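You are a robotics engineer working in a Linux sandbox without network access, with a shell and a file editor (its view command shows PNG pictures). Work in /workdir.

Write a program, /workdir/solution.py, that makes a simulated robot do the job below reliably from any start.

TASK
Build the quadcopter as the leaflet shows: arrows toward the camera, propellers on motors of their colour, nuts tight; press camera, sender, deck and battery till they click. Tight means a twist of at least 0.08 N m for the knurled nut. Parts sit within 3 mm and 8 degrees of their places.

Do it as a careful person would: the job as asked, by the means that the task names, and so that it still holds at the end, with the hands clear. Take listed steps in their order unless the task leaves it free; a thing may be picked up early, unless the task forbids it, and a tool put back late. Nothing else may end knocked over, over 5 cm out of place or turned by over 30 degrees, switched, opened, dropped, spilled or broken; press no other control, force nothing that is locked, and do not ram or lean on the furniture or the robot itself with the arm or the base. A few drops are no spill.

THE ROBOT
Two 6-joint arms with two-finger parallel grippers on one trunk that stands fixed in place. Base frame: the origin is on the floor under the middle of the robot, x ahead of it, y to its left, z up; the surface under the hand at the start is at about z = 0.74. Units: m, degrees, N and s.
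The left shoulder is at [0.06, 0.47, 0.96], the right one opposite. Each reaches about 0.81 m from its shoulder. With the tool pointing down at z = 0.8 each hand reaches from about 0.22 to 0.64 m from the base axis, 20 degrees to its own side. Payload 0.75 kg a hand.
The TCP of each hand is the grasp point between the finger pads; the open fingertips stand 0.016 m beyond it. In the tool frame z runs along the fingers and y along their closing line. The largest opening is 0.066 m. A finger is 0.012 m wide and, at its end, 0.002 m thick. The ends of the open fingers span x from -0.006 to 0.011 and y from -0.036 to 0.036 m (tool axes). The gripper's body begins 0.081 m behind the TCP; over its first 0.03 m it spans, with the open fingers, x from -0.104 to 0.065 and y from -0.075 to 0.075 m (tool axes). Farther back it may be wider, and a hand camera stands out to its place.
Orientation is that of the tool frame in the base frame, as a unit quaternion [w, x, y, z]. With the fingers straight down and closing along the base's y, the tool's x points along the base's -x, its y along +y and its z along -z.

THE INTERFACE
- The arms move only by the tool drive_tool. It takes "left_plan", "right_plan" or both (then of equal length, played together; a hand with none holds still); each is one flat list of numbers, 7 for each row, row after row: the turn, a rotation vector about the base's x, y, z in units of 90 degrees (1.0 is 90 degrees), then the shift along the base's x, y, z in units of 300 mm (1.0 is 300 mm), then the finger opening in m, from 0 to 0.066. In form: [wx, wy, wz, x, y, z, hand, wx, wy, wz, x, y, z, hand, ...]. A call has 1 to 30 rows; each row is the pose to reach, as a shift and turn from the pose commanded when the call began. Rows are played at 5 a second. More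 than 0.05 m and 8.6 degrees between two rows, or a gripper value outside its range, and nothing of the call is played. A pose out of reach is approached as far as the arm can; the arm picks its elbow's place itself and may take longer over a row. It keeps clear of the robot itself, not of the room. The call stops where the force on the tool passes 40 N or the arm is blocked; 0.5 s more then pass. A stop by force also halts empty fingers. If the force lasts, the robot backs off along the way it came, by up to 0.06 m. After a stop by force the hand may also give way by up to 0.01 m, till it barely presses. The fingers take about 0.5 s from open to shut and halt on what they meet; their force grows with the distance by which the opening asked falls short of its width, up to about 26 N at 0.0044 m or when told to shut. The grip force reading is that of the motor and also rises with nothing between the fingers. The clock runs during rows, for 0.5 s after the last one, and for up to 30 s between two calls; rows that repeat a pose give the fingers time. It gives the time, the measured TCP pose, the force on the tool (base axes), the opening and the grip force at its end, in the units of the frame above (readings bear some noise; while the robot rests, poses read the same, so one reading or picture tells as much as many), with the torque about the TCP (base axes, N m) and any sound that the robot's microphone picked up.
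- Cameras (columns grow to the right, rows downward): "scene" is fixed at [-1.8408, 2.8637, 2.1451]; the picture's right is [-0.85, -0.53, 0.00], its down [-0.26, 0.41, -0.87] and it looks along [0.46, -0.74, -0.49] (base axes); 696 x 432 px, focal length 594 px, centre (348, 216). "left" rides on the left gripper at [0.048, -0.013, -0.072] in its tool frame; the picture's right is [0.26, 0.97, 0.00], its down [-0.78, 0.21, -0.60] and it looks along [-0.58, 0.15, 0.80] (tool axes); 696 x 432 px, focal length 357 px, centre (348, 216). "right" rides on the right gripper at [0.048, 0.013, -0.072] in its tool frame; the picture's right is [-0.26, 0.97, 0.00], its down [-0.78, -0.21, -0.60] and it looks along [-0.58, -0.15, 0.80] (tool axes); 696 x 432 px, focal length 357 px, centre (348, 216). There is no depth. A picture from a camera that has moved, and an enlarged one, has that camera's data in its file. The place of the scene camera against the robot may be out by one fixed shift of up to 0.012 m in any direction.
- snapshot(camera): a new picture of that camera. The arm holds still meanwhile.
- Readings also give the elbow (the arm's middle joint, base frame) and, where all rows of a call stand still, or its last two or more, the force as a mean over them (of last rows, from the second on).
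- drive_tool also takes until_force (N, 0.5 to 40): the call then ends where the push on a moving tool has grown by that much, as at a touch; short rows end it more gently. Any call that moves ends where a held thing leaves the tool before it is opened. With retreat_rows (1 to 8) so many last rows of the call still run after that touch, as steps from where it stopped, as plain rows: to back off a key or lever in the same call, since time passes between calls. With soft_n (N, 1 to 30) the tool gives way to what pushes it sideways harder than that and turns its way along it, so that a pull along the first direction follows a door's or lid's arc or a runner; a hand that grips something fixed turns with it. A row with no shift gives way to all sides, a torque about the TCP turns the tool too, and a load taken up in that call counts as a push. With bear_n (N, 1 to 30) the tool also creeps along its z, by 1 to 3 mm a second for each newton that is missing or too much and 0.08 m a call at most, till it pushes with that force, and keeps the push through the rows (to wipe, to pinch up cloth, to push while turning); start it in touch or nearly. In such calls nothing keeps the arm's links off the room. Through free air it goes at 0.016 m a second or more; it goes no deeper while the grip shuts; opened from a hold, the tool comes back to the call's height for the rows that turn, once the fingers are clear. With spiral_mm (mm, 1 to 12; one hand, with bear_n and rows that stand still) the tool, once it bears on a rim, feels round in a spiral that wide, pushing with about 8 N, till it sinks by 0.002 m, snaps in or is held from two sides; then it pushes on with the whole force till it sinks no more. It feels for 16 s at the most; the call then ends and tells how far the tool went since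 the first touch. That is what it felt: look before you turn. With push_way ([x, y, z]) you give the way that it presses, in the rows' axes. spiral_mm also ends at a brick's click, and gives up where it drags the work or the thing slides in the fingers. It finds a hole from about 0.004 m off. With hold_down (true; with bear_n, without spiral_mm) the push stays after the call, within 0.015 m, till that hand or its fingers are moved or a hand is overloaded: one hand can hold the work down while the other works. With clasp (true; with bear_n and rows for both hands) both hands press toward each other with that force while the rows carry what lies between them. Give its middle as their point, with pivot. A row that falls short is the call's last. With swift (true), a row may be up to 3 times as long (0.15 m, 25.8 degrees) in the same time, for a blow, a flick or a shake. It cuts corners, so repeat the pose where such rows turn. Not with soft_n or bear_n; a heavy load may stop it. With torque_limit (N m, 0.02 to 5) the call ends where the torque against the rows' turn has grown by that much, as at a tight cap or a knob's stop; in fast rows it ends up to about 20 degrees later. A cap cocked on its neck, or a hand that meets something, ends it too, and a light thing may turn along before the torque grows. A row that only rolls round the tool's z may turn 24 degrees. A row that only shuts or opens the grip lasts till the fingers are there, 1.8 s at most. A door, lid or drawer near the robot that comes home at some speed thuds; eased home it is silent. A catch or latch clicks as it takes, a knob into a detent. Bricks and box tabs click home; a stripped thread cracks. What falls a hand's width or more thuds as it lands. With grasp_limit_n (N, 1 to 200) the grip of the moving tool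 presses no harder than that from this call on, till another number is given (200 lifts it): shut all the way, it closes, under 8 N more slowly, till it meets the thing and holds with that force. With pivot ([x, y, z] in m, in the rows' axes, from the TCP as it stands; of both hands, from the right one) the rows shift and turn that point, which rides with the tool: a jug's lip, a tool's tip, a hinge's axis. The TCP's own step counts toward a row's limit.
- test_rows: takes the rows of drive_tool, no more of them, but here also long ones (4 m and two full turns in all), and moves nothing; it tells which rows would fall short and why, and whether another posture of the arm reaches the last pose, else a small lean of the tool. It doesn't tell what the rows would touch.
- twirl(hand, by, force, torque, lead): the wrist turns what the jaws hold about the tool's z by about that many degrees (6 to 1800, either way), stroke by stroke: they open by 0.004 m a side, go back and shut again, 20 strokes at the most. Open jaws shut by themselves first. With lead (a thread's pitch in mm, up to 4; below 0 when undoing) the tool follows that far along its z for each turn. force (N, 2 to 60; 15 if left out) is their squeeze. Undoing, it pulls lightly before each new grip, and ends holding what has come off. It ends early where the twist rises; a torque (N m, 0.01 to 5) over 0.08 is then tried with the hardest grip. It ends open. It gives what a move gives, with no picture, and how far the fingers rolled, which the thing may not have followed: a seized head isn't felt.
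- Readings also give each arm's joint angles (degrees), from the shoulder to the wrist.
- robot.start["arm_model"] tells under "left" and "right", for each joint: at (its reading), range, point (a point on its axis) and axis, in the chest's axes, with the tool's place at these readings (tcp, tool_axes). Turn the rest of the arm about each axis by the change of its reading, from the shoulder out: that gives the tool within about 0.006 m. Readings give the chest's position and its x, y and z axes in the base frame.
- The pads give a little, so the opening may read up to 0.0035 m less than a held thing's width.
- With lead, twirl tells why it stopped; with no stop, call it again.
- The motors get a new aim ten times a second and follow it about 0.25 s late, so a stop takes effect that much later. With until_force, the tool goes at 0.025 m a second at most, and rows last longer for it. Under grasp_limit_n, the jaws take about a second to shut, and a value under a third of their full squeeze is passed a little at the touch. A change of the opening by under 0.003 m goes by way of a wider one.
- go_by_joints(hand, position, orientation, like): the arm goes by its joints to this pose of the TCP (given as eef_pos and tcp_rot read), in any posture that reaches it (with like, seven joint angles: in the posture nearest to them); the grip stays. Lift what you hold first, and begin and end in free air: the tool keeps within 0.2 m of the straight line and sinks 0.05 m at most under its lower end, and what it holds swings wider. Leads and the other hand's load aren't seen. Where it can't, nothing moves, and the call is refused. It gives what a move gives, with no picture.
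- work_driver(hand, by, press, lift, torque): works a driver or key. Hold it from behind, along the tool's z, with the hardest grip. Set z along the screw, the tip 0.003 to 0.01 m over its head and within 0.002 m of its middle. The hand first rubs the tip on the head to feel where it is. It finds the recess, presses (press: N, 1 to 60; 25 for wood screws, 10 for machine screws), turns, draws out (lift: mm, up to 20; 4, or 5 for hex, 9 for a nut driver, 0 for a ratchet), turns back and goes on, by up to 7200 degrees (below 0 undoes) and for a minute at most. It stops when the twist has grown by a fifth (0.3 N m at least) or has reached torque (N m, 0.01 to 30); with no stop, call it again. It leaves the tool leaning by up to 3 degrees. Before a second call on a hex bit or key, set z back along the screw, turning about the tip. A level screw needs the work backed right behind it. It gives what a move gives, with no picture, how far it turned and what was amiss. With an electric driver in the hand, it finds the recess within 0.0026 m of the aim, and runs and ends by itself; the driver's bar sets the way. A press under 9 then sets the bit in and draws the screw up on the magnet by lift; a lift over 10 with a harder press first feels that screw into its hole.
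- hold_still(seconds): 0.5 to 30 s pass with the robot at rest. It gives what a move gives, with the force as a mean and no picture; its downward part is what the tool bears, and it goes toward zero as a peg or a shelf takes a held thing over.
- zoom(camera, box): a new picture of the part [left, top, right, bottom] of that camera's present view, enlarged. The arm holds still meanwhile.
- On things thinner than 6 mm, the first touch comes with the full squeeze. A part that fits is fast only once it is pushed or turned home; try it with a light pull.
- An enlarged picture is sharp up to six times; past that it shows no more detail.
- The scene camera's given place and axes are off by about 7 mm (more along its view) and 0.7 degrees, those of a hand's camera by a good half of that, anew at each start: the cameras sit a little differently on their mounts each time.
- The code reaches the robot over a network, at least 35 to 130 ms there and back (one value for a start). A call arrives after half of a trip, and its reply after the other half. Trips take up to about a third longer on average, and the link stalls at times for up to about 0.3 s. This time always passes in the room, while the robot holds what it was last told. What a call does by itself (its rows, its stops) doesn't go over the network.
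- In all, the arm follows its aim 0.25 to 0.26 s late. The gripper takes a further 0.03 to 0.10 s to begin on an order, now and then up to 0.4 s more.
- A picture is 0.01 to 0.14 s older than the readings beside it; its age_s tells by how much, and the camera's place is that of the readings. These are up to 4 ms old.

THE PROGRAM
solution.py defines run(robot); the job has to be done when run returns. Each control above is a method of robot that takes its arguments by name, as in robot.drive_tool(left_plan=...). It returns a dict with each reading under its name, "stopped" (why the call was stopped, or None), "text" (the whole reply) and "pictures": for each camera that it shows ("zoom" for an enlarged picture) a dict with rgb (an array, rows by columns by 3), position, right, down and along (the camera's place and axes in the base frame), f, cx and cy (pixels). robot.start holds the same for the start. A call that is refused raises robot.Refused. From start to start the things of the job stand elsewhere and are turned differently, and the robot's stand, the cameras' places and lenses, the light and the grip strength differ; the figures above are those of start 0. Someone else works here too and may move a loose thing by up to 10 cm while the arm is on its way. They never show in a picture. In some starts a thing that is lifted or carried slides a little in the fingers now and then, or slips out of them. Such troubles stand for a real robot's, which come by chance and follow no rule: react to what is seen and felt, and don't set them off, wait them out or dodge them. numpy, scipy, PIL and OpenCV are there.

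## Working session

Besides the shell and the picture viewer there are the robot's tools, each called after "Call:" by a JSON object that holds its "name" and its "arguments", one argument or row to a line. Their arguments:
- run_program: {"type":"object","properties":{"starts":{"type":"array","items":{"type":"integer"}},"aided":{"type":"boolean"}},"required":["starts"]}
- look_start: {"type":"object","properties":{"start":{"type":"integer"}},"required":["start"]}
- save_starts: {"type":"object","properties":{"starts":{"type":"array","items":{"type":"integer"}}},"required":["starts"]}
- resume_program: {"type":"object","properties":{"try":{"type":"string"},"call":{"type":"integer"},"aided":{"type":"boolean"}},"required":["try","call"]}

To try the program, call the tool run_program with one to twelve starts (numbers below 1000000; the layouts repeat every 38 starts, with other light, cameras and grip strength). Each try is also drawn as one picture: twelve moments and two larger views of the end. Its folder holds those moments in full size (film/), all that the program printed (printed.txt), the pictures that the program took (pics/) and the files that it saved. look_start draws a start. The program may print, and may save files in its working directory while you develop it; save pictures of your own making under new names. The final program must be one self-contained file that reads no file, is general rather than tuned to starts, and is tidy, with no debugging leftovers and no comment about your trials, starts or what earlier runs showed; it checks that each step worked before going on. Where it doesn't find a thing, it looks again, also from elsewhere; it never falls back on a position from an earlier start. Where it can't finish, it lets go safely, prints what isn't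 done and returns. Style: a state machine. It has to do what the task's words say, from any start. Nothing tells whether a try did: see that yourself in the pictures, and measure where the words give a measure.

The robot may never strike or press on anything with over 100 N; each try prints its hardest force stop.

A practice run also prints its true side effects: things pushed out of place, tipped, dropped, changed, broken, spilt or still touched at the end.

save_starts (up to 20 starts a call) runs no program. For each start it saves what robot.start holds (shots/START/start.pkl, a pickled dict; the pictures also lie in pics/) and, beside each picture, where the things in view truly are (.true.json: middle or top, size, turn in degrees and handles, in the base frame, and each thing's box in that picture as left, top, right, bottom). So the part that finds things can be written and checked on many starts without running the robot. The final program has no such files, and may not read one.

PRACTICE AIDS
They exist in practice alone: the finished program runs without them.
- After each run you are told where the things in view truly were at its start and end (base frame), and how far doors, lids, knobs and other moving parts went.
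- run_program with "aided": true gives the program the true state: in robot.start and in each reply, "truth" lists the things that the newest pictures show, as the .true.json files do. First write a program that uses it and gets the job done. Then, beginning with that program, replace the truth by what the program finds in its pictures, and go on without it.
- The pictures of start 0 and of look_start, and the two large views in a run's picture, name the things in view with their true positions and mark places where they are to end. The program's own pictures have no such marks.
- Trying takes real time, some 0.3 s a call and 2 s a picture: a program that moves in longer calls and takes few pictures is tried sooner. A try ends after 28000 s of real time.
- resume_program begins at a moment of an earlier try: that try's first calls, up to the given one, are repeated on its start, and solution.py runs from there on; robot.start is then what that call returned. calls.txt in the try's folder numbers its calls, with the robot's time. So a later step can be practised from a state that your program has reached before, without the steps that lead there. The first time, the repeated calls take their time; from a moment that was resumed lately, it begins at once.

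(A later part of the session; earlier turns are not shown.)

Call:
{"name": "run_program", "arguments": {
  "starts": [14,15,16,17,18,19,20,21,22,23,24,25],
  "aided": true
}}

```text
start 14: the program ran to its end; ended at 103 s after 78 calls; force stops 0; side effects: none; picture: runs/018_start14/film.png
truly, at the start (base frame, m): quadcopter frame middle [0.471, -0.022, 0.763], turned -139.0 degrees; red power board middle [0.41, 0.215, 0.754], turned 0.0 degrees; orange stack spacer middle [0.48, 0.215, 0.753], turned -90.0 degrees; blue flight board middle [0.55, 0.215, 0.754], turned -90.0 degrees; purple standoff middle [0.313, 0.126, 0.754], turned 75.0 degrees; purple standoff middle [0.335, 0.239, 0.745], turned -49.0 degrees; purple standoff middle [0.327, 0.396, 0.754], turned 130.0 degrees; blue propeller middle [0.398, -0.343, 0.756], turned -82.0 degrees; green propeller middle [0.53, -0.339, 0.756], turned -93.0 degrees; blue propeller middle [0.596, -0.337, 0.756], turned -84.0 degrees; green propeller middle [0.464, -0.341, 0.756], turned -95.0 degrees; white flight camera middle [0.339, 0.315, 0.75], turned -17.0 degrees; silver video sender middle [0.5, 0.281, 0.766], turned 0.0 degrees; top deck middle [0.56, 0.36, 0.757], turned -90.0 degrees; yellow flight battery middle [0.597, 0.285, 0.759], turned 130.0 degrees; knurled nut middle [0.56, -0.242, 0.75], turned 80.0 degrees
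truly, at the end (base frame, m): quadcopter frame middle [0.471, -0.022, 0.763], turned -139.0 degrees; purple standoff middle [0.313, 0.126, 0.754], turned 75.0 degrees; blue propeller middle [0.398, -0.343, 0.756], turned -82.0 degrees; green propeller middle [0.53, -0.339, 0.756], turned -93.0 degrees; blue propeller middle [0.596, -0.337, 0.756], turned -84.0 degrees; green propeller middle [0.464, -0.341, 0.756], turned -95.0 degrees; top deck middle [0.56, 0.36, 0.757], turned -90.0 degrees; yellow flight battery middle [0.597, 0.285, 0.759], turned 130.0 degrees; knurled nut middle [0.56, -0.242, 0.75], turned 80.0 degrees; knurled nut middle [0.381, -0.247, 0.75], turned 123.0 degrees

start 15: the program ran to its end; ended at 93 s after 78 calls; force stops 0; side effects: none; picture: runs/018_start15/film.png
truly, at the start (base frame, m): quadcopter frame middle [0.441, -0.031, 0.763], turned -102.0 degrees; red power board middle [0.36, 0.215, 0.754], turned 0.0 degrees; orange stack spacer middle [0.43, 0.215, 0.753], turned -90.0 degrees; blue flight board middle [0.5, 0.215, 0.754], turned -90.0 degrees; purple standoff middle [0.63, 0.247, 0.754], turned -151.0 degrees; purple standoff middle [0.5, 0.141, 0.754], turned -159.0 degrees; purple standoff middle [0.416, 0.308, 0.758], turned 150.0 degrees; purple standoff middle [0.313, 0.398, 0.758], turned -138.0 degrees; blue propeller middle [0.347, -0.347, 0.756], turned -83.0 degrees; green propeller middle [0.479, -0.345, 0.756], turned -94.0 degrees; blue propeller middle [0.545, -0.344, 0.756], turned -85.0 degrees; green propeller middle [0.413, -0.346, 0.756], turned -96.0 degrees; white flight camera middle [0.337, 0.117, 0.75], turned 165.0 degrees; silver video sender middle [0.433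, 0.117, 0.762], turned -41.0 degrees; top deck middle [0.51, 0.36, 0.757], turned -90.0 degrees; yellow flight battery middle [0.486, 0.269, 0.759], turned 89.0 degrees
truly, at the end (base frame, m): quadcopter frame middle [0.441, -0.031, 0.763], turned -102.0 degrees; orange stack spacer middle [0.43, 0.215, 0.753], turned -90.0 degrees; blue propeller middle [0.347, -0.347, 0.756], turned -83.0 degrees; green propeller middle [0.479, -0.345, 0.756], turned -94.0 degrees; blue propeller middle [0.545, -0.344, 0.756], turned -85.0 degrees; green propeller middle [0.413, -0.346, 0.756], turned -96.0 degrees; white flight camera middle [0.337, 0.117, 0.75], turned 165.0 degrees; silver video sender middle [0.433, 0.117, 0.762], turned -41.0 degrees; top deck middle [0.51, 0.36, 0.757], turned -90.0 degrees; yellow flight battery middle [0.486, 0.269, 0.759], turned 89.0 degrees; knurled nut middle [0.272, -0.107, 0.746], turned -174.0 degrees; knurled nut middle [0.323, -0.223, 0.75], turned 26.0 degrees; knurled nut middle [0.677, -0.413, 0.746], turned -16.0 degrees; knurled nut middle [0.264, -0.32, 0.746], turned -27.0 degrees

start 16: the program ran to its end; ended at 86 s after 78 calls; force stops 0; side effects: none; picture: runs/018_start16/film.png
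truly, at the start (base frame, m): quadcopter frame middle [0.545, -0.044, 0.763], turned -60.0 degrees; red power board middle [0.41, 0.165, 0.754], turned 0.0 degrees; orange stack spacer middle [0.48, 0.165, 0.753], turned -90.0 degrees; blue flight board middle [0.55, 0.165, 0.754], turned -90.0 degrees; purple standoff middle [0.449, 0.311, 0.758], turned 150.0 degrees; purple standoff middle [0.418, 0.205, 0.758], turned 164.0 degrees; purple standoff middle [0.323, 0.271, 0.754], turned 135.0 degrees; purple standoff middle [0.565, 0.269, 0.758], turned 13.0 degrees; blue propeller middle [0.406, -0.38, 0.756], turned -84.0 degrees; green propeller middle [0.538, -0.38, 0.756], turned -95.0 degrees; blue propeller middle [0.604, -0.38, 0.756], turned -86.0 degrees; white flight camera middle [0.575, 0.342, 0.754], turned 116.0 degrees; silver video sender middle [0.679, 0.155, 0.762], turned -86.0 degrees; top deck middle [0.485, 0.412, 0.746], turned -85.0 degrees; yellow flight battery middle [0.345, 0.076, 0.755], turned -110.0 degrees; knurled nut middle [0.37, -0.103, 0.746], turned 121.0 degrees
truly, at the end (base frame, m): quadcopter frame middle [0.545, -0.044, 0.763], turned -60.0 degrees; red power board middle [0.41, 0.165, 0.754], turned 0.0 degrees; orange stack spacer middle [0.48, 0.165, 0.753], turned -90.0 degrees; blue flight board middle [0.55, 0.165, 0.754], turned -90.0 degrees; blue propeller middle [0.406, -0.38, 0.756], turned -84.0 degrees; green propeller middle [0.538, -0.38, 0.756], turned -95.0 degrees; blue propeller middle [0.604, -0.38, 0.756], turned -86.0 degrees; green propeller middle [0.472, -0.38, 0.756], turned -97.0 degrees; white flight camera middle [0.575, 0.342, 0.754], turned 116.0 degrees; top deck middle [0.485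, 0.412, 0.746], turned -85.0 degrees; yellow flight battery middle [0.345, 0.076, 0.755], turned -110.0 degrees; knurled nut middle [0.716, -0.436, 0.746], turned -98.0 degrees; knurled nut middle [0.372, 0.004, 0.746], turned 144.0 degrees

start 17: the program ran to its end; ended at 90 s after 78 calls; force stops 0; side effects: none; picture: runs/018_start17/film.png
truly, at the start (base frame, m): quadcopter frame middle [0.485, -0.102, 0.763], turned -93.0 degrees; red power board middle [0.36, 0.115, 0.754], turned 0.0 degrees; orange stack spacer middle [0.43, 0.115, 0.753], turned -90.0 degrees; blue flight board middle [0.5, 0.115, 0.754], turned -90.0 degrees; purple standoff middle [0.348, 0.375, 0.754], turned 173.0 degrees; purple standoff middle [0.346, -0.011, 0.754], turned 164.0 degrees; purple standoff middle [0.397, 0.334, 0.754], turned 24.0 degrees; purple standoff middle [0.455, 0.154, 0.758], turned -20.0 degrees; blue propeller middle [0.356, -0.43, 0.756], turned -84.0 degrees; green propeller middle [0.488, -0.43, 0.756], turned -95.0 degrees; blue propeller middle [0.554, -0.43, 0.756], turned -86.0 degrees; green propeller middle [0.422, -0.43, 0.756], turned -97.0 degrees; silver video sender middle [0.434, 0.379, 0.762], turned 180.0 degrees; top deck middle [0.51, 0.26, 0.757], turned -90.0 degrees; yellow flight battery middle [0.52, 0.185, 0.759], turned -90.0 degrees; knurled nut middle [0.367, -0.235, 0.746], turned -73.0 degrees
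truly, at the end (base frame, m): quadcopter frame middle [0.485, -0.102, 0.763], turned -93.0 degrees; purple standoff middle [0.346, -0.011, 0.754], turned 164.0 degrees; blue propeller middle [0.356, -0.43, 0.756], turned -84.0 degrees; green propeller middle [0.488, -0.43, 0.756], turned -95.0 degrees; blue propeller middle [0.554, -0.43, 0.756], turned -86.0 degrees; green propeller middle [0.422, -0.43, 0.756], turned -97.0 degrees; top deck middle [0.51, 0.26, 0.757], turned -90.0 degrees; yellow flight battery middle [0.52, 0.185, 0.759], turned -90.0 degrees; knurled nut middle [0.367, -0.235, 0.746], turned -73.0 degrees; knurled nut middle [0.564, -0.311, 0.75], turned -30.0 degrees; knurled nut middle [0.634, -0.462, 0.746], turned -15.0 degrees

start 18: the program ran to its end; ended at 89 s after 78 calls; force stops 0; side effects: none; picture: runs/018_start18/film.png
truly, at the start (base frame, m): quadcopter frame middle [0.475, -0.11, 0.763], turned -90.0 degrees; red power board middle [0.36, 0.115, 0.754], turned 0.0 degrees; orange stack spacer middle [0.43, 0.115, 0.753], turned -90.0 degrees; blue flight board middle [0.5, 0.115, 0.754], turned -90.0 degrees; purple standoff middle [0.412, 0.349, 0.754], turned -147.0 degrees; purple standoff middle [0.568, 0.068, 0.758], turned 37.0 degrees; purple standoff middle [0.52, 0.154, 0.758], turned -25.0 degrees; purple standoff middle [0.485, 0.044, 0.754], turned 136.0 degrees; blue propeller middle [0.36, -0.477, 0.756], turned -76.0 degrees; green propeller middle [0.49, -0.459, 0.756], turned -87.0 degrees; blue propeller middle [0.556, -0.45, 0.756], turned -78.0 degrees; green propeller middle [0.425, -0.468, 0.756], turned -89.0 degrees; silver video sender middle [0.396, 0.023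, 0.762], turned -153.0 degrees; top deck middle [0.51, 0.26, 0.757], turned -90.0 degrees; yellow flight battery middle [0.286, 0.185, 0.755], turned 178.0 degrees; knurled nut middle [0.495, -0.26, 0.746], turned 47.0 degrees
truly, at the end (base frame, m): quadcopter frame middle [0.475, -0.11, 0.763], turned -90.0 degrees; red power board middle [0.36, 0.115, 0.754], turned 0.0 degrees; orange stack spacer middle [0.43, 0.115, 0.753], turned -90.0 degrees; purple standoff middle [0.485, 0.044, 0.754], turned 136.0 degrees; blue propeller middle [0.36, -0.477, 0.756], turned -76.0 degrees; green propeller middle [0.49, -0.459, 0.756], turned -87.0 degrees; blue propeller middle [0.556, -0.45, 0.756], turned -78.0 degrees; green propeller middle [0.425, -0.468, 0.756], turned -89.0 degrees; silver video sender middle [0.396, 0.023, 0.762], turned -153.0 degrees; top deck middle [0.51, 0.26, 0.757], turned -90.0 degrees; yellow flight battery middle [0.286, 0.185, 0.755], turned 178.0 degrees; knurled nut middle [0.35, -0.253, 0.746], turned 116.0 degrees; knurled nut middle [0.495, -0.26, 0.746], turned 47.0 degrees

start 19: the program ran to its end; ended at 101 s after 78 calls; force stops 0; side effects: none; picture: runs/018_start19/film.png
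truly, at the start (base frame, m): quadcopter frame middle [0.487, -0.061, 0.763], turned -67.0 degrees; red power board middle [0.36, 0.165, 0.754], turned 0.0 degrees; orange stack spacer middle [0.43, 0.165, 0.753], turned -90.0 degrees; blue flight board middle [0.5, 0.165, 0.754], turned -90.0 degrees; purple standoff middle [0.3, 0.16, 0.754], turned 22.0 degrees; purple standoff middle [0.582, 0.214, 0.758], turned -58.0 degrees; purple standoff middle [0.279, 0.259, 0.754], turned 74.0 degrees; purple standoff middle [0.457, 0.09, 0.754], turned -179.0 degrees; blue propeller middle [0.353, -0.398, 0.756], turned -83.0 degrees; green propeller middle [0.485, -0.395, 0.756], turned -94.0 degrees; blue propeller middle [0.551, -0.394, 0.756], turned -85.0 degrees; green propeller middle [0.419, -0.396, 0.756], turned -96.0 degrees; white flight camera middle [0.289, 0.358, 0.75], turned -159.0 degrees; silver video sender middle [0.279, 0.196, 0.762], turned 69.0 degrees; top deck middle [0.366, 0.295, 0.756], turned -93.0 degrees; yellow flight battery middle [0.52, 0.235, 0.759], turned -90.0 degrees
truly, at the end (base frame, m): quadcopter frame middle [0.487, -0.061, 0.763], turned -67.0 degrees; red power board middle [0.36, 0.165, 0.754], turned 0.0 degrees; orange stack spacer middle [0.43, 0.165, 0.753], turned -90.0 degrees; blue flight board middle [0.5, 0.165, 0.754], turned -90.0 degrees; blue propeller middle [0.353, -0.398, 0.756], turned -83.0 degrees; green propeller middle [0.485, -0.395, 0.756], turned -94.0 degrees; blue propeller middle [0.551, -0.394, 0.756], turned -85.0 degrees; green propeller middle [0.419, -0.396, 0.756], turned -96.0 degrees; top deck middle [0.366, 0.295, 0.756], turned -93.0 degrees; yellow flight battery middle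 [0.52, 0.235, 0.759], turned -90.0 degrees; knurled nut middle [0.325, -0.381, 0.75], turned -61.0 degrees; knurled nut middle [0.321, 0.05, 0.746], turned -29.0 degrees; knurled nut middle [0.638, -0.309, 0.746], turned 0.0 degrees

start 20: the program ran to its end; ended at 96 s after 78 calls; force stops 0; side effects: none; picture: runs/018_start20/film.png
truly, at the start (base frame, m): quadcopter frame middle [0.501, -0.026, 0.763], turned 27.0 degrees; red power board middle [0.36, 0.215, 0.754], turned 0.0 degrees; orange stack spacer middle [0.43, 0.215, 0.753], turned -90.0 degrees; blue flight board middle [0.5, 0.215, 0.754], turned -90.0 degrees; purple standoff middle [0.492, 0.426, 0.754], turned -28.0 degrees; purple standoff middle [0.649, 0.241, 0.754], turned -149.0 degrees; blue propeller middle [0.372, -0.339, 0.756], turned -87.0 degrees; green propeller middle [0.504, -0.346, 0.756], turned -98.0 degrees; blue propeller middle [0.57, -0.35, 0.756], turned -89.0 degrees; green propeller middle [0.438, -0.342, 0.756], turned -100.0 degrees; white flight camera middle [0.456, 0.283, 0.754], turned 22.0 degrees; silver video sender middle [0.332, 0.098, 0.762], turned -95.0 degrees; top deck middle [0.333, 0.484, 0.746], turned -124.0 degrees; yellow flight battery middle [0.52, 0.285, 0.759], turned -90.0 degrees; knurled nut middle [0.413, -0.199, 0.75], turned 178.0 degrees; knurled nut middle [0.433, -0.25, 0.75], turned 84.0 degrees
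truly, at the end (base frame, m): quadcopter frame middle [0.501, -0.026, 0.763], turned 27.0 degrees; red power board middle [0.36, 0.215, 0.754], turned 0.0 degrees; blue propeller middle [0.372, -0.339, 0.756], turned -87.0 degrees; green propeller middle [0.504, -0.346, 0.756], turned -98.0 degrees; blue propeller middle [0.57, -0.35, 0.756], turned -89.0 degrees; green propeller middle [0.438, -0.342, 0.756], turned -100.0 degrees; silver video sender middle [0.332, 0.098, 0.762], turned -95.0 degrees; top deck middle [0.333, 0.484, 0.746], turned -124.0 degrees; yellow flight battery middle [0.52, 0.285, 0.759], turned -90.0 degrees; knurled nut middle [0.413, -0.199, 0.75], turned 178.0 degrees; knurled nut middle [0.433, -0.25, 0.75], turned 84.0 degrees; knurled nut middle [0.333, 0.049, 0.746], turned -107.0 degrees

start 21: the program ran to its end; ended at 95 s after 78 calls; force stops 0; side effects: none; picture: runs/018_start21/film.png
truly, at the start (base frame, m): quadcopter frame middle [0.536, 0.051, 0.763], turned -107.0 degrees; red power board middle [0.419, 0.275, 0.754], turned 1.0 degrees; orange stack spacer middle [0.489, 0.277, 0.753], turned -89.0 degrees; blue flight board middle [0.559, 0.279, 0.754], turned -89.0 degrees; purple standoff middle [0.343, 0.262, 0.754], turned 102.0 degrees; purple standoff middle [0.604, 0.283, 0.758], turned -107.0 degrees; purple standoff middle [0.306, 0.5, 0.754], turned -158.0 degrees; blue propeller middle [0.401, -0.279, 0.756], turned -84.0 degrees; green propeller middle [0.533, -0.28, 0.756], turned -95.0 degrees; blue propeller middle [0.599, -0.28, 0.756], turned -86.0 degrees; green propeller middle [0.467, -0.28, 0.756], turned -97.0 degrees; white flight camera middle [0.351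, 0.168, 0.75], turned 53.0 degrees; silver video sender middle [0.38, 0.105, 0.762], turned -127.0 degrees; top deck middle [0.566, 0.424, 0.757], turned -89.0 degrees; yellow flight battery middle [0.578, 0.349, 0.759], turned -89.0 degrees; knurled nut middle [0.7, -0.223, 0.746], turned 138.0 degrees
truly, at the end (base frame, m): quadcopter frame middle [0.536, 0.051, 0.763], turned -107.0 degrees; red power board middle [0.419, 0.275, 0.754], turned 1.0 degrees; orange stack spacer middle [0.489, 0.277, 0.753], turned -89.0 degrees; blue flight board middle [0.559, 0.279, 0.754], turned -89.0 degrees; blue propeller middle [0.401, -0.279, 0.756], turned -84.0 degrees; green propeller middle [0.533, -0.28, 0.756], turned -95.0 degrees; blue propeller middle [0.599, -0.28, 0.756], turned -86.0 degrees; green propeller middle [0.467, -0.28, 0.756], turned -97.0 degrees; silver video sender middle [0.38, 0.105, 0.762], turned -127.0 degrees; top deck middle [0.566, 0.424, 0.757], turned -89.0 degrees; yellow flight battery middle [0.578, 0.349, 0.759], turned -89.0 degrees; knurled nut middle [0.7, -0.223, 0.746], turned 138.0 degrees; knurled nut middle [0.665, -0.383, 0.746], turned -111.0 degrees; knurled nut middle [0.502, -0.138, 0.75], turned 145.0 degrees; knurled nut middle [0.42, -0.169, 0.75], turned 76.0 degrees

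start 22: the program ran to its end; ended at 102 s after 78 calls; force stops 0; side effects: none; picture: runs/018_start22/film.png
truly, at the start (base frame, m): quadcopter frame middle [0.465, -0.09, 0.763], turned -82.0 degrees; red power board middle [0.36, 0.165, 0.754], turned 0.0 degrees; orange stack spacer middle [0.43, 0.165, 0.753], turned -90.0 degrees; blue flight board middle [0.5, 0.165, 0.754], turned -90.0 degrees; purple standoff middle [0.389, 0.259, 0.758], turned -95.0 degrees; purple standoff middle [0.538, 0.194, 0.758], turned -106.0 degrees; purple standoff middle [0.359, 0.078, 0.754], turned -2.0 degrees; blue propeller middle [0.356, -0.38, 0.756], turned -84.0 degrees; green propeller middle [0.488, -0.38, 0.756], turned -95.0 degrees; blue propeller middle [0.554, -0.38, 0.756], turned -86.0 degrees; green propeller middle [0.422, -0.38, 0.756], turned -97.0 degrees; silver video sender middle [0.603, 0.025, 0.762], turned -95.0 degrees; top deck middle [0.511, 0.336, 0.755], turned -85.0 degrees; yellow flight battery middle [0.518, 0.081, 0.755], turned 91.0 degrees; knurled nut middle [0.616, -0.391, 0.746], turned 147.0 degrees; grey electronics tray middle [0.455, 0.235, 0.747], turned -90.0 degrees
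truly, at the end (base frame, m): quadcopter frame middle [0.465, -0.09, 0.763], turned -82.0 degrees; red power board middle [0.36, 0.165, 0.754], turned 0.0 degrees; orange stack spacer middle [0.43, 0.165, 0.753], turned -90.0 degrees; blue flight board middle [0.5, 0.165, 0.754], turned -90.0 degrees; blue propeller middle [0.356, -0.38, 0.756], turned -84.0 degrees; green propeller middle [0.488, -0.38, 0.756], turned -95.0 degrees; blue propeller middle [0.554, -0.38, 0.756], turned -86.0 degrees; green propeller middle [0.422, -0.38, 0.756], turned -97.0 degrees; silver video sender middle [0.603, 0.025, 0.762], turned -95.0 degrees; yellow flight battery middle [0.518, 0.081, 0.755], turned 91.0 degrees; knurled nut middle [0.616, -0.153, 0.746], turned 91.0 degrees; knurled nut middle [0.616, -0.391, 0.746], turned 147.0 degrees; knurled nut middle [0.296, -0.431, 0.746], turned 154.0 degrees; knurled nut middle [0.326, -0.143, 0.746], turned -43.0 degrees

start 23: the program ran to its end; ended at 99 s after 78 calls; force stops 0; side effects: none; picture: runs/018_start23/film.png
truly, at the start (base frame, m): quadcopter frame middle [0.418, -0.026, 0.763], turned -89.0 degrees; red power board middle [0.35, 0.22, 0.754], turned -2.0 degrees; orange stack spacer middle [0.42, 0.217, 0.753], turned -92.0 degrees; blue flight board middle [0.49, 0.215, 0.754], turned -92.0 degrees; purple standoff middle [0.315, 0.309, 0.758], turned 35.0 degrees; purple standoff middle [0.412, 0.106, 0.754], turned -134.0 degrees; purple standoff middle [0.578, 0.241, 0.758], turned -153.0 degrees; blue propeller middle [0.349, -0.326, 0.756], turned -87.0 degrees; green propeller middle [0.481, -0.333, 0.756], turned -98.0 degrees; blue propeller middle [0.547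, -0.337, 0.756], turned -89.0 degrees; green propeller middle [0.415, -0.33, 0.756], turned -100.0 degrees; white flight camera middle [0.544, 0.208, 0.754], turned -154.0 degrees; top deck middle [0.506, 0.359, 0.757], turned -92.0 degrees; yellow flight battery middle [0.513, 0.284, 0.759], turned -92.0 degrees; knurled nut middle [0.637, -0.376, 0.746], turned 154.0 degrees; knurled nut middle [0.603, -0.074, 0.746], turned -82.0 degrees
truly, at the end (base frame, m): quadcopter frame middle [0.418, -0.026, 0.763], turned -89.0 degrees; red power board middle [0.35, 0.22, 0.754], turned -2.0 degrees; orange stack spacer middle [0.42, 0.217, 0.753], turned -92.0 degrees; blue flight board middle [0.49, 0.215, 0.754], turned -92.0 degrees; purple standoff middle [0.412, 0.106, 0.754], turned -134.0 degrees; blue propeller middle [0.349, -0.326, 0.756], turned -87.0 degrees; green propeller middle [0.481, -0.333, 0.756], turned -98.0 degrees; blue propeller middle [0.547, -0.337, 0.756], turned -89.0 degrees; green propeller middle [0.415, -0.33, 0.756], turned -100.0 degrees; white flight camera middle [0.544, 0.208, 0.754], turned -154.0 degrees; silver video sender middle [0.547, 0.002, 0.762], turned -15.0 degrees; top deck middle [0.506, 0.359, 0.757], turned -92.0 degrees; yellow flight battery middle [0.513, 0.284, 0.759], turned -92.0 degrees; knurled nut middle [0.265, -0.217, 0.746], turned -97.0 degrees; knurled nut middle [0.637, -0.376, 0.746], turned 154.0 degrees; knurled nut middle [0.603, -0.074, 0.746], turned -82.0 degrees

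start 24: the program ran to its end; ended at 99 s after 78 calls; force stops 0; side effects: none; picture: runs/018_start24/film.png
truly, at the start (base frame, m): quadcopter frame middle [0.492, 0.045, 0.763], turned -81.0 degrees; red power board middle [0.36, 0.265, 0.754], turned 0.0 degrees; orange stack spacer middle [0.43, 0.265, 0.753], turned -90.0 degrees; blue flight board middle [0.5, 0.265, 0.754], turned -90.0 degrees; purple standoff middle [0.337, 0.063, 0.754], turned 102.0 degrees; purple standoff middle [0.605, 0.185, 0.754], turned 149.0 degrees; purple standoff middle [0.613, 0.241, 0.754], turned 35.0 degrees; purple standoff middle [0.413, 0.348, 0.758], turned 11.0 degrees; blue propeller middle [0.356, -0.28, 0.756], turned -84.0 degrees; green propeller middle [0.488, -0.28, 0.756], turned -95.0 degrees; blue propeller middle [0.554, -0.28, 0.756], turned -86.0 degrees; green propeller middle [0.422, -0.28, 0.756], turned -97.0 degrees; silver video sender middle [0.481, 0.512, 0.762], turned -163.0 degrees; top deck middle [0.51, 0.41, 0.757], turned -90.0 degrees; yellow flight battery middle [0.55, 0.334, 0.759], turned -5.0 degrees; knurled nut middle [0.323, 0.024, 0.746], turned 102.0 degrees
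truly, at the end (base frame, m): quadcopter frame middle [0.492, 0.045, 0.763], turned -81.0 degrees; red power board middle [0.36, 0.265, 0.754], turned 0.0 degrees; orange stack spacer middle [0.43, 0.265, 0.753], turned -90.0 degrees; blue flight board middle [0.5, 0.265, 0.754], turned -90.0 degrees; purple standoff middle [0.337, 0.063, 0.754], turned 102.0 degrees; blue propeller middle [0.554, -0.28, 0.756], turned -86.0 degrees; green propeller middle [0.422, -0.28, 0.756], turned -97.0 degrees; white flight camera middle [0.293, 0.118, 0.75], turned -135.0 degrees; silver video sender middle [0.481, 0.512, 0.762], turned -163.0 degrees; top deck middle [0.51, 0.41, 0.757], turned -90.0 degrees; yellow flight battery middle [0.55, 0.334, 0.759], turned -5.0 degrees; knurled nut middle [0.323, 0.024, 0.746], turned 102.0 degrees; knurled nut middle [0.434, -0.097, 0.746], turned -142.0 degrees

start 25: the program ran to its end; ended at 102 s after 78 calls; force stops 0; side effects: none; picture: runs/018_start25/film.png
truly, at the start (base frame, m): quadcopter frame middle [0.47, -0.062, 0.763], turned 178.0 degrees; red power board middle [0.36, 0.165, 0.754], turned 0.0 degrees; orange stack spacer middle [0.43, 0.165, 0.753], turned -90.0 degrees; blue flight board middle [0.5, 0.165, 0.754], turned -90.0 degrees; purple standoff middle [0.275, 0.035, 0.754], turned -112.0 degrees; purple standoff middle [0.347, 0.335, 0.758], turned 25.0 degrees; purple standoff middle [0.507, 0.069, 0.754], turned -118.0 degrees; purple standoff middle [0.293, 0.137, 0.754], turned -179.0 degrees; blue propeller middle [0.356, -0.38, 0.756], turned -84.0 degrees; green propeller middle [0.488, -0.38, 0.756], turned -95.0 degrees; blue propeller middle [0.554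, -0.38, 0.756], turned -86.0 degrees; green propeller middle [0.422, -0.38, 0.756], turned -97.0 degrees; white flight camera middle [0.421, 0.31, 0.754], turned 180.0 degrees; silver video sender middle [0.461, 0.069, 0.762], turned -45.0 degrees; top deck middle [0.51, 0.31, 0.757], turned -90.0 degrees; yellow flight battery middle [0.52, 0.235, 0.759], turned -90.0 degrees
truly, at the end (base frame, m): quadcopter frame middle [0.47, -0.062, 0.763], turned 178.0 degrees; red power board middle [0.36, 0.165, 0.754], turned 0.0 degrees; orange stack spacer middle [0.43, 0.165, 0.753], turned -90.0 degrees; blue flight board middle [0.5, 0.165, 0.754], turned -90.0 degrees; purple standoff middle [0.275, 0.035, 0.754], turned -112.0 degrees; purple standoff middle [0.347, 0.335, 0.758], turned 25.0 degrees; purple standoff middle [0.507, 0.069, 0.754], turned -118.0 degrees; purple standoff middle [0.293, 0.137, 0.754], turned -179.0 degrees; blue propeller middle [0.356, -0.38, 0.756], turned -84.0 degrees; green propeller middle [0.488, -0.38, 0.756], turned -95.0 degrees; blue propeller middle [0.554, -0.38, 0.756], turned -86.0 degrees; green propeller middle [0.422, -0.38, 0.756], turned -97.0 degrees; white flight camera middle [0.421, 0.31, 0.754], turned 180.0 degrees; silver video sender middle [0.461, 0.069, 0.762], turned -45.0 degrees; top deck middle [0.51, 0.31, 0.757], turned -90.0 degrees; yellow flight battery middle [0.52, 0.235, 0.759], turned -90.0 degrees
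```

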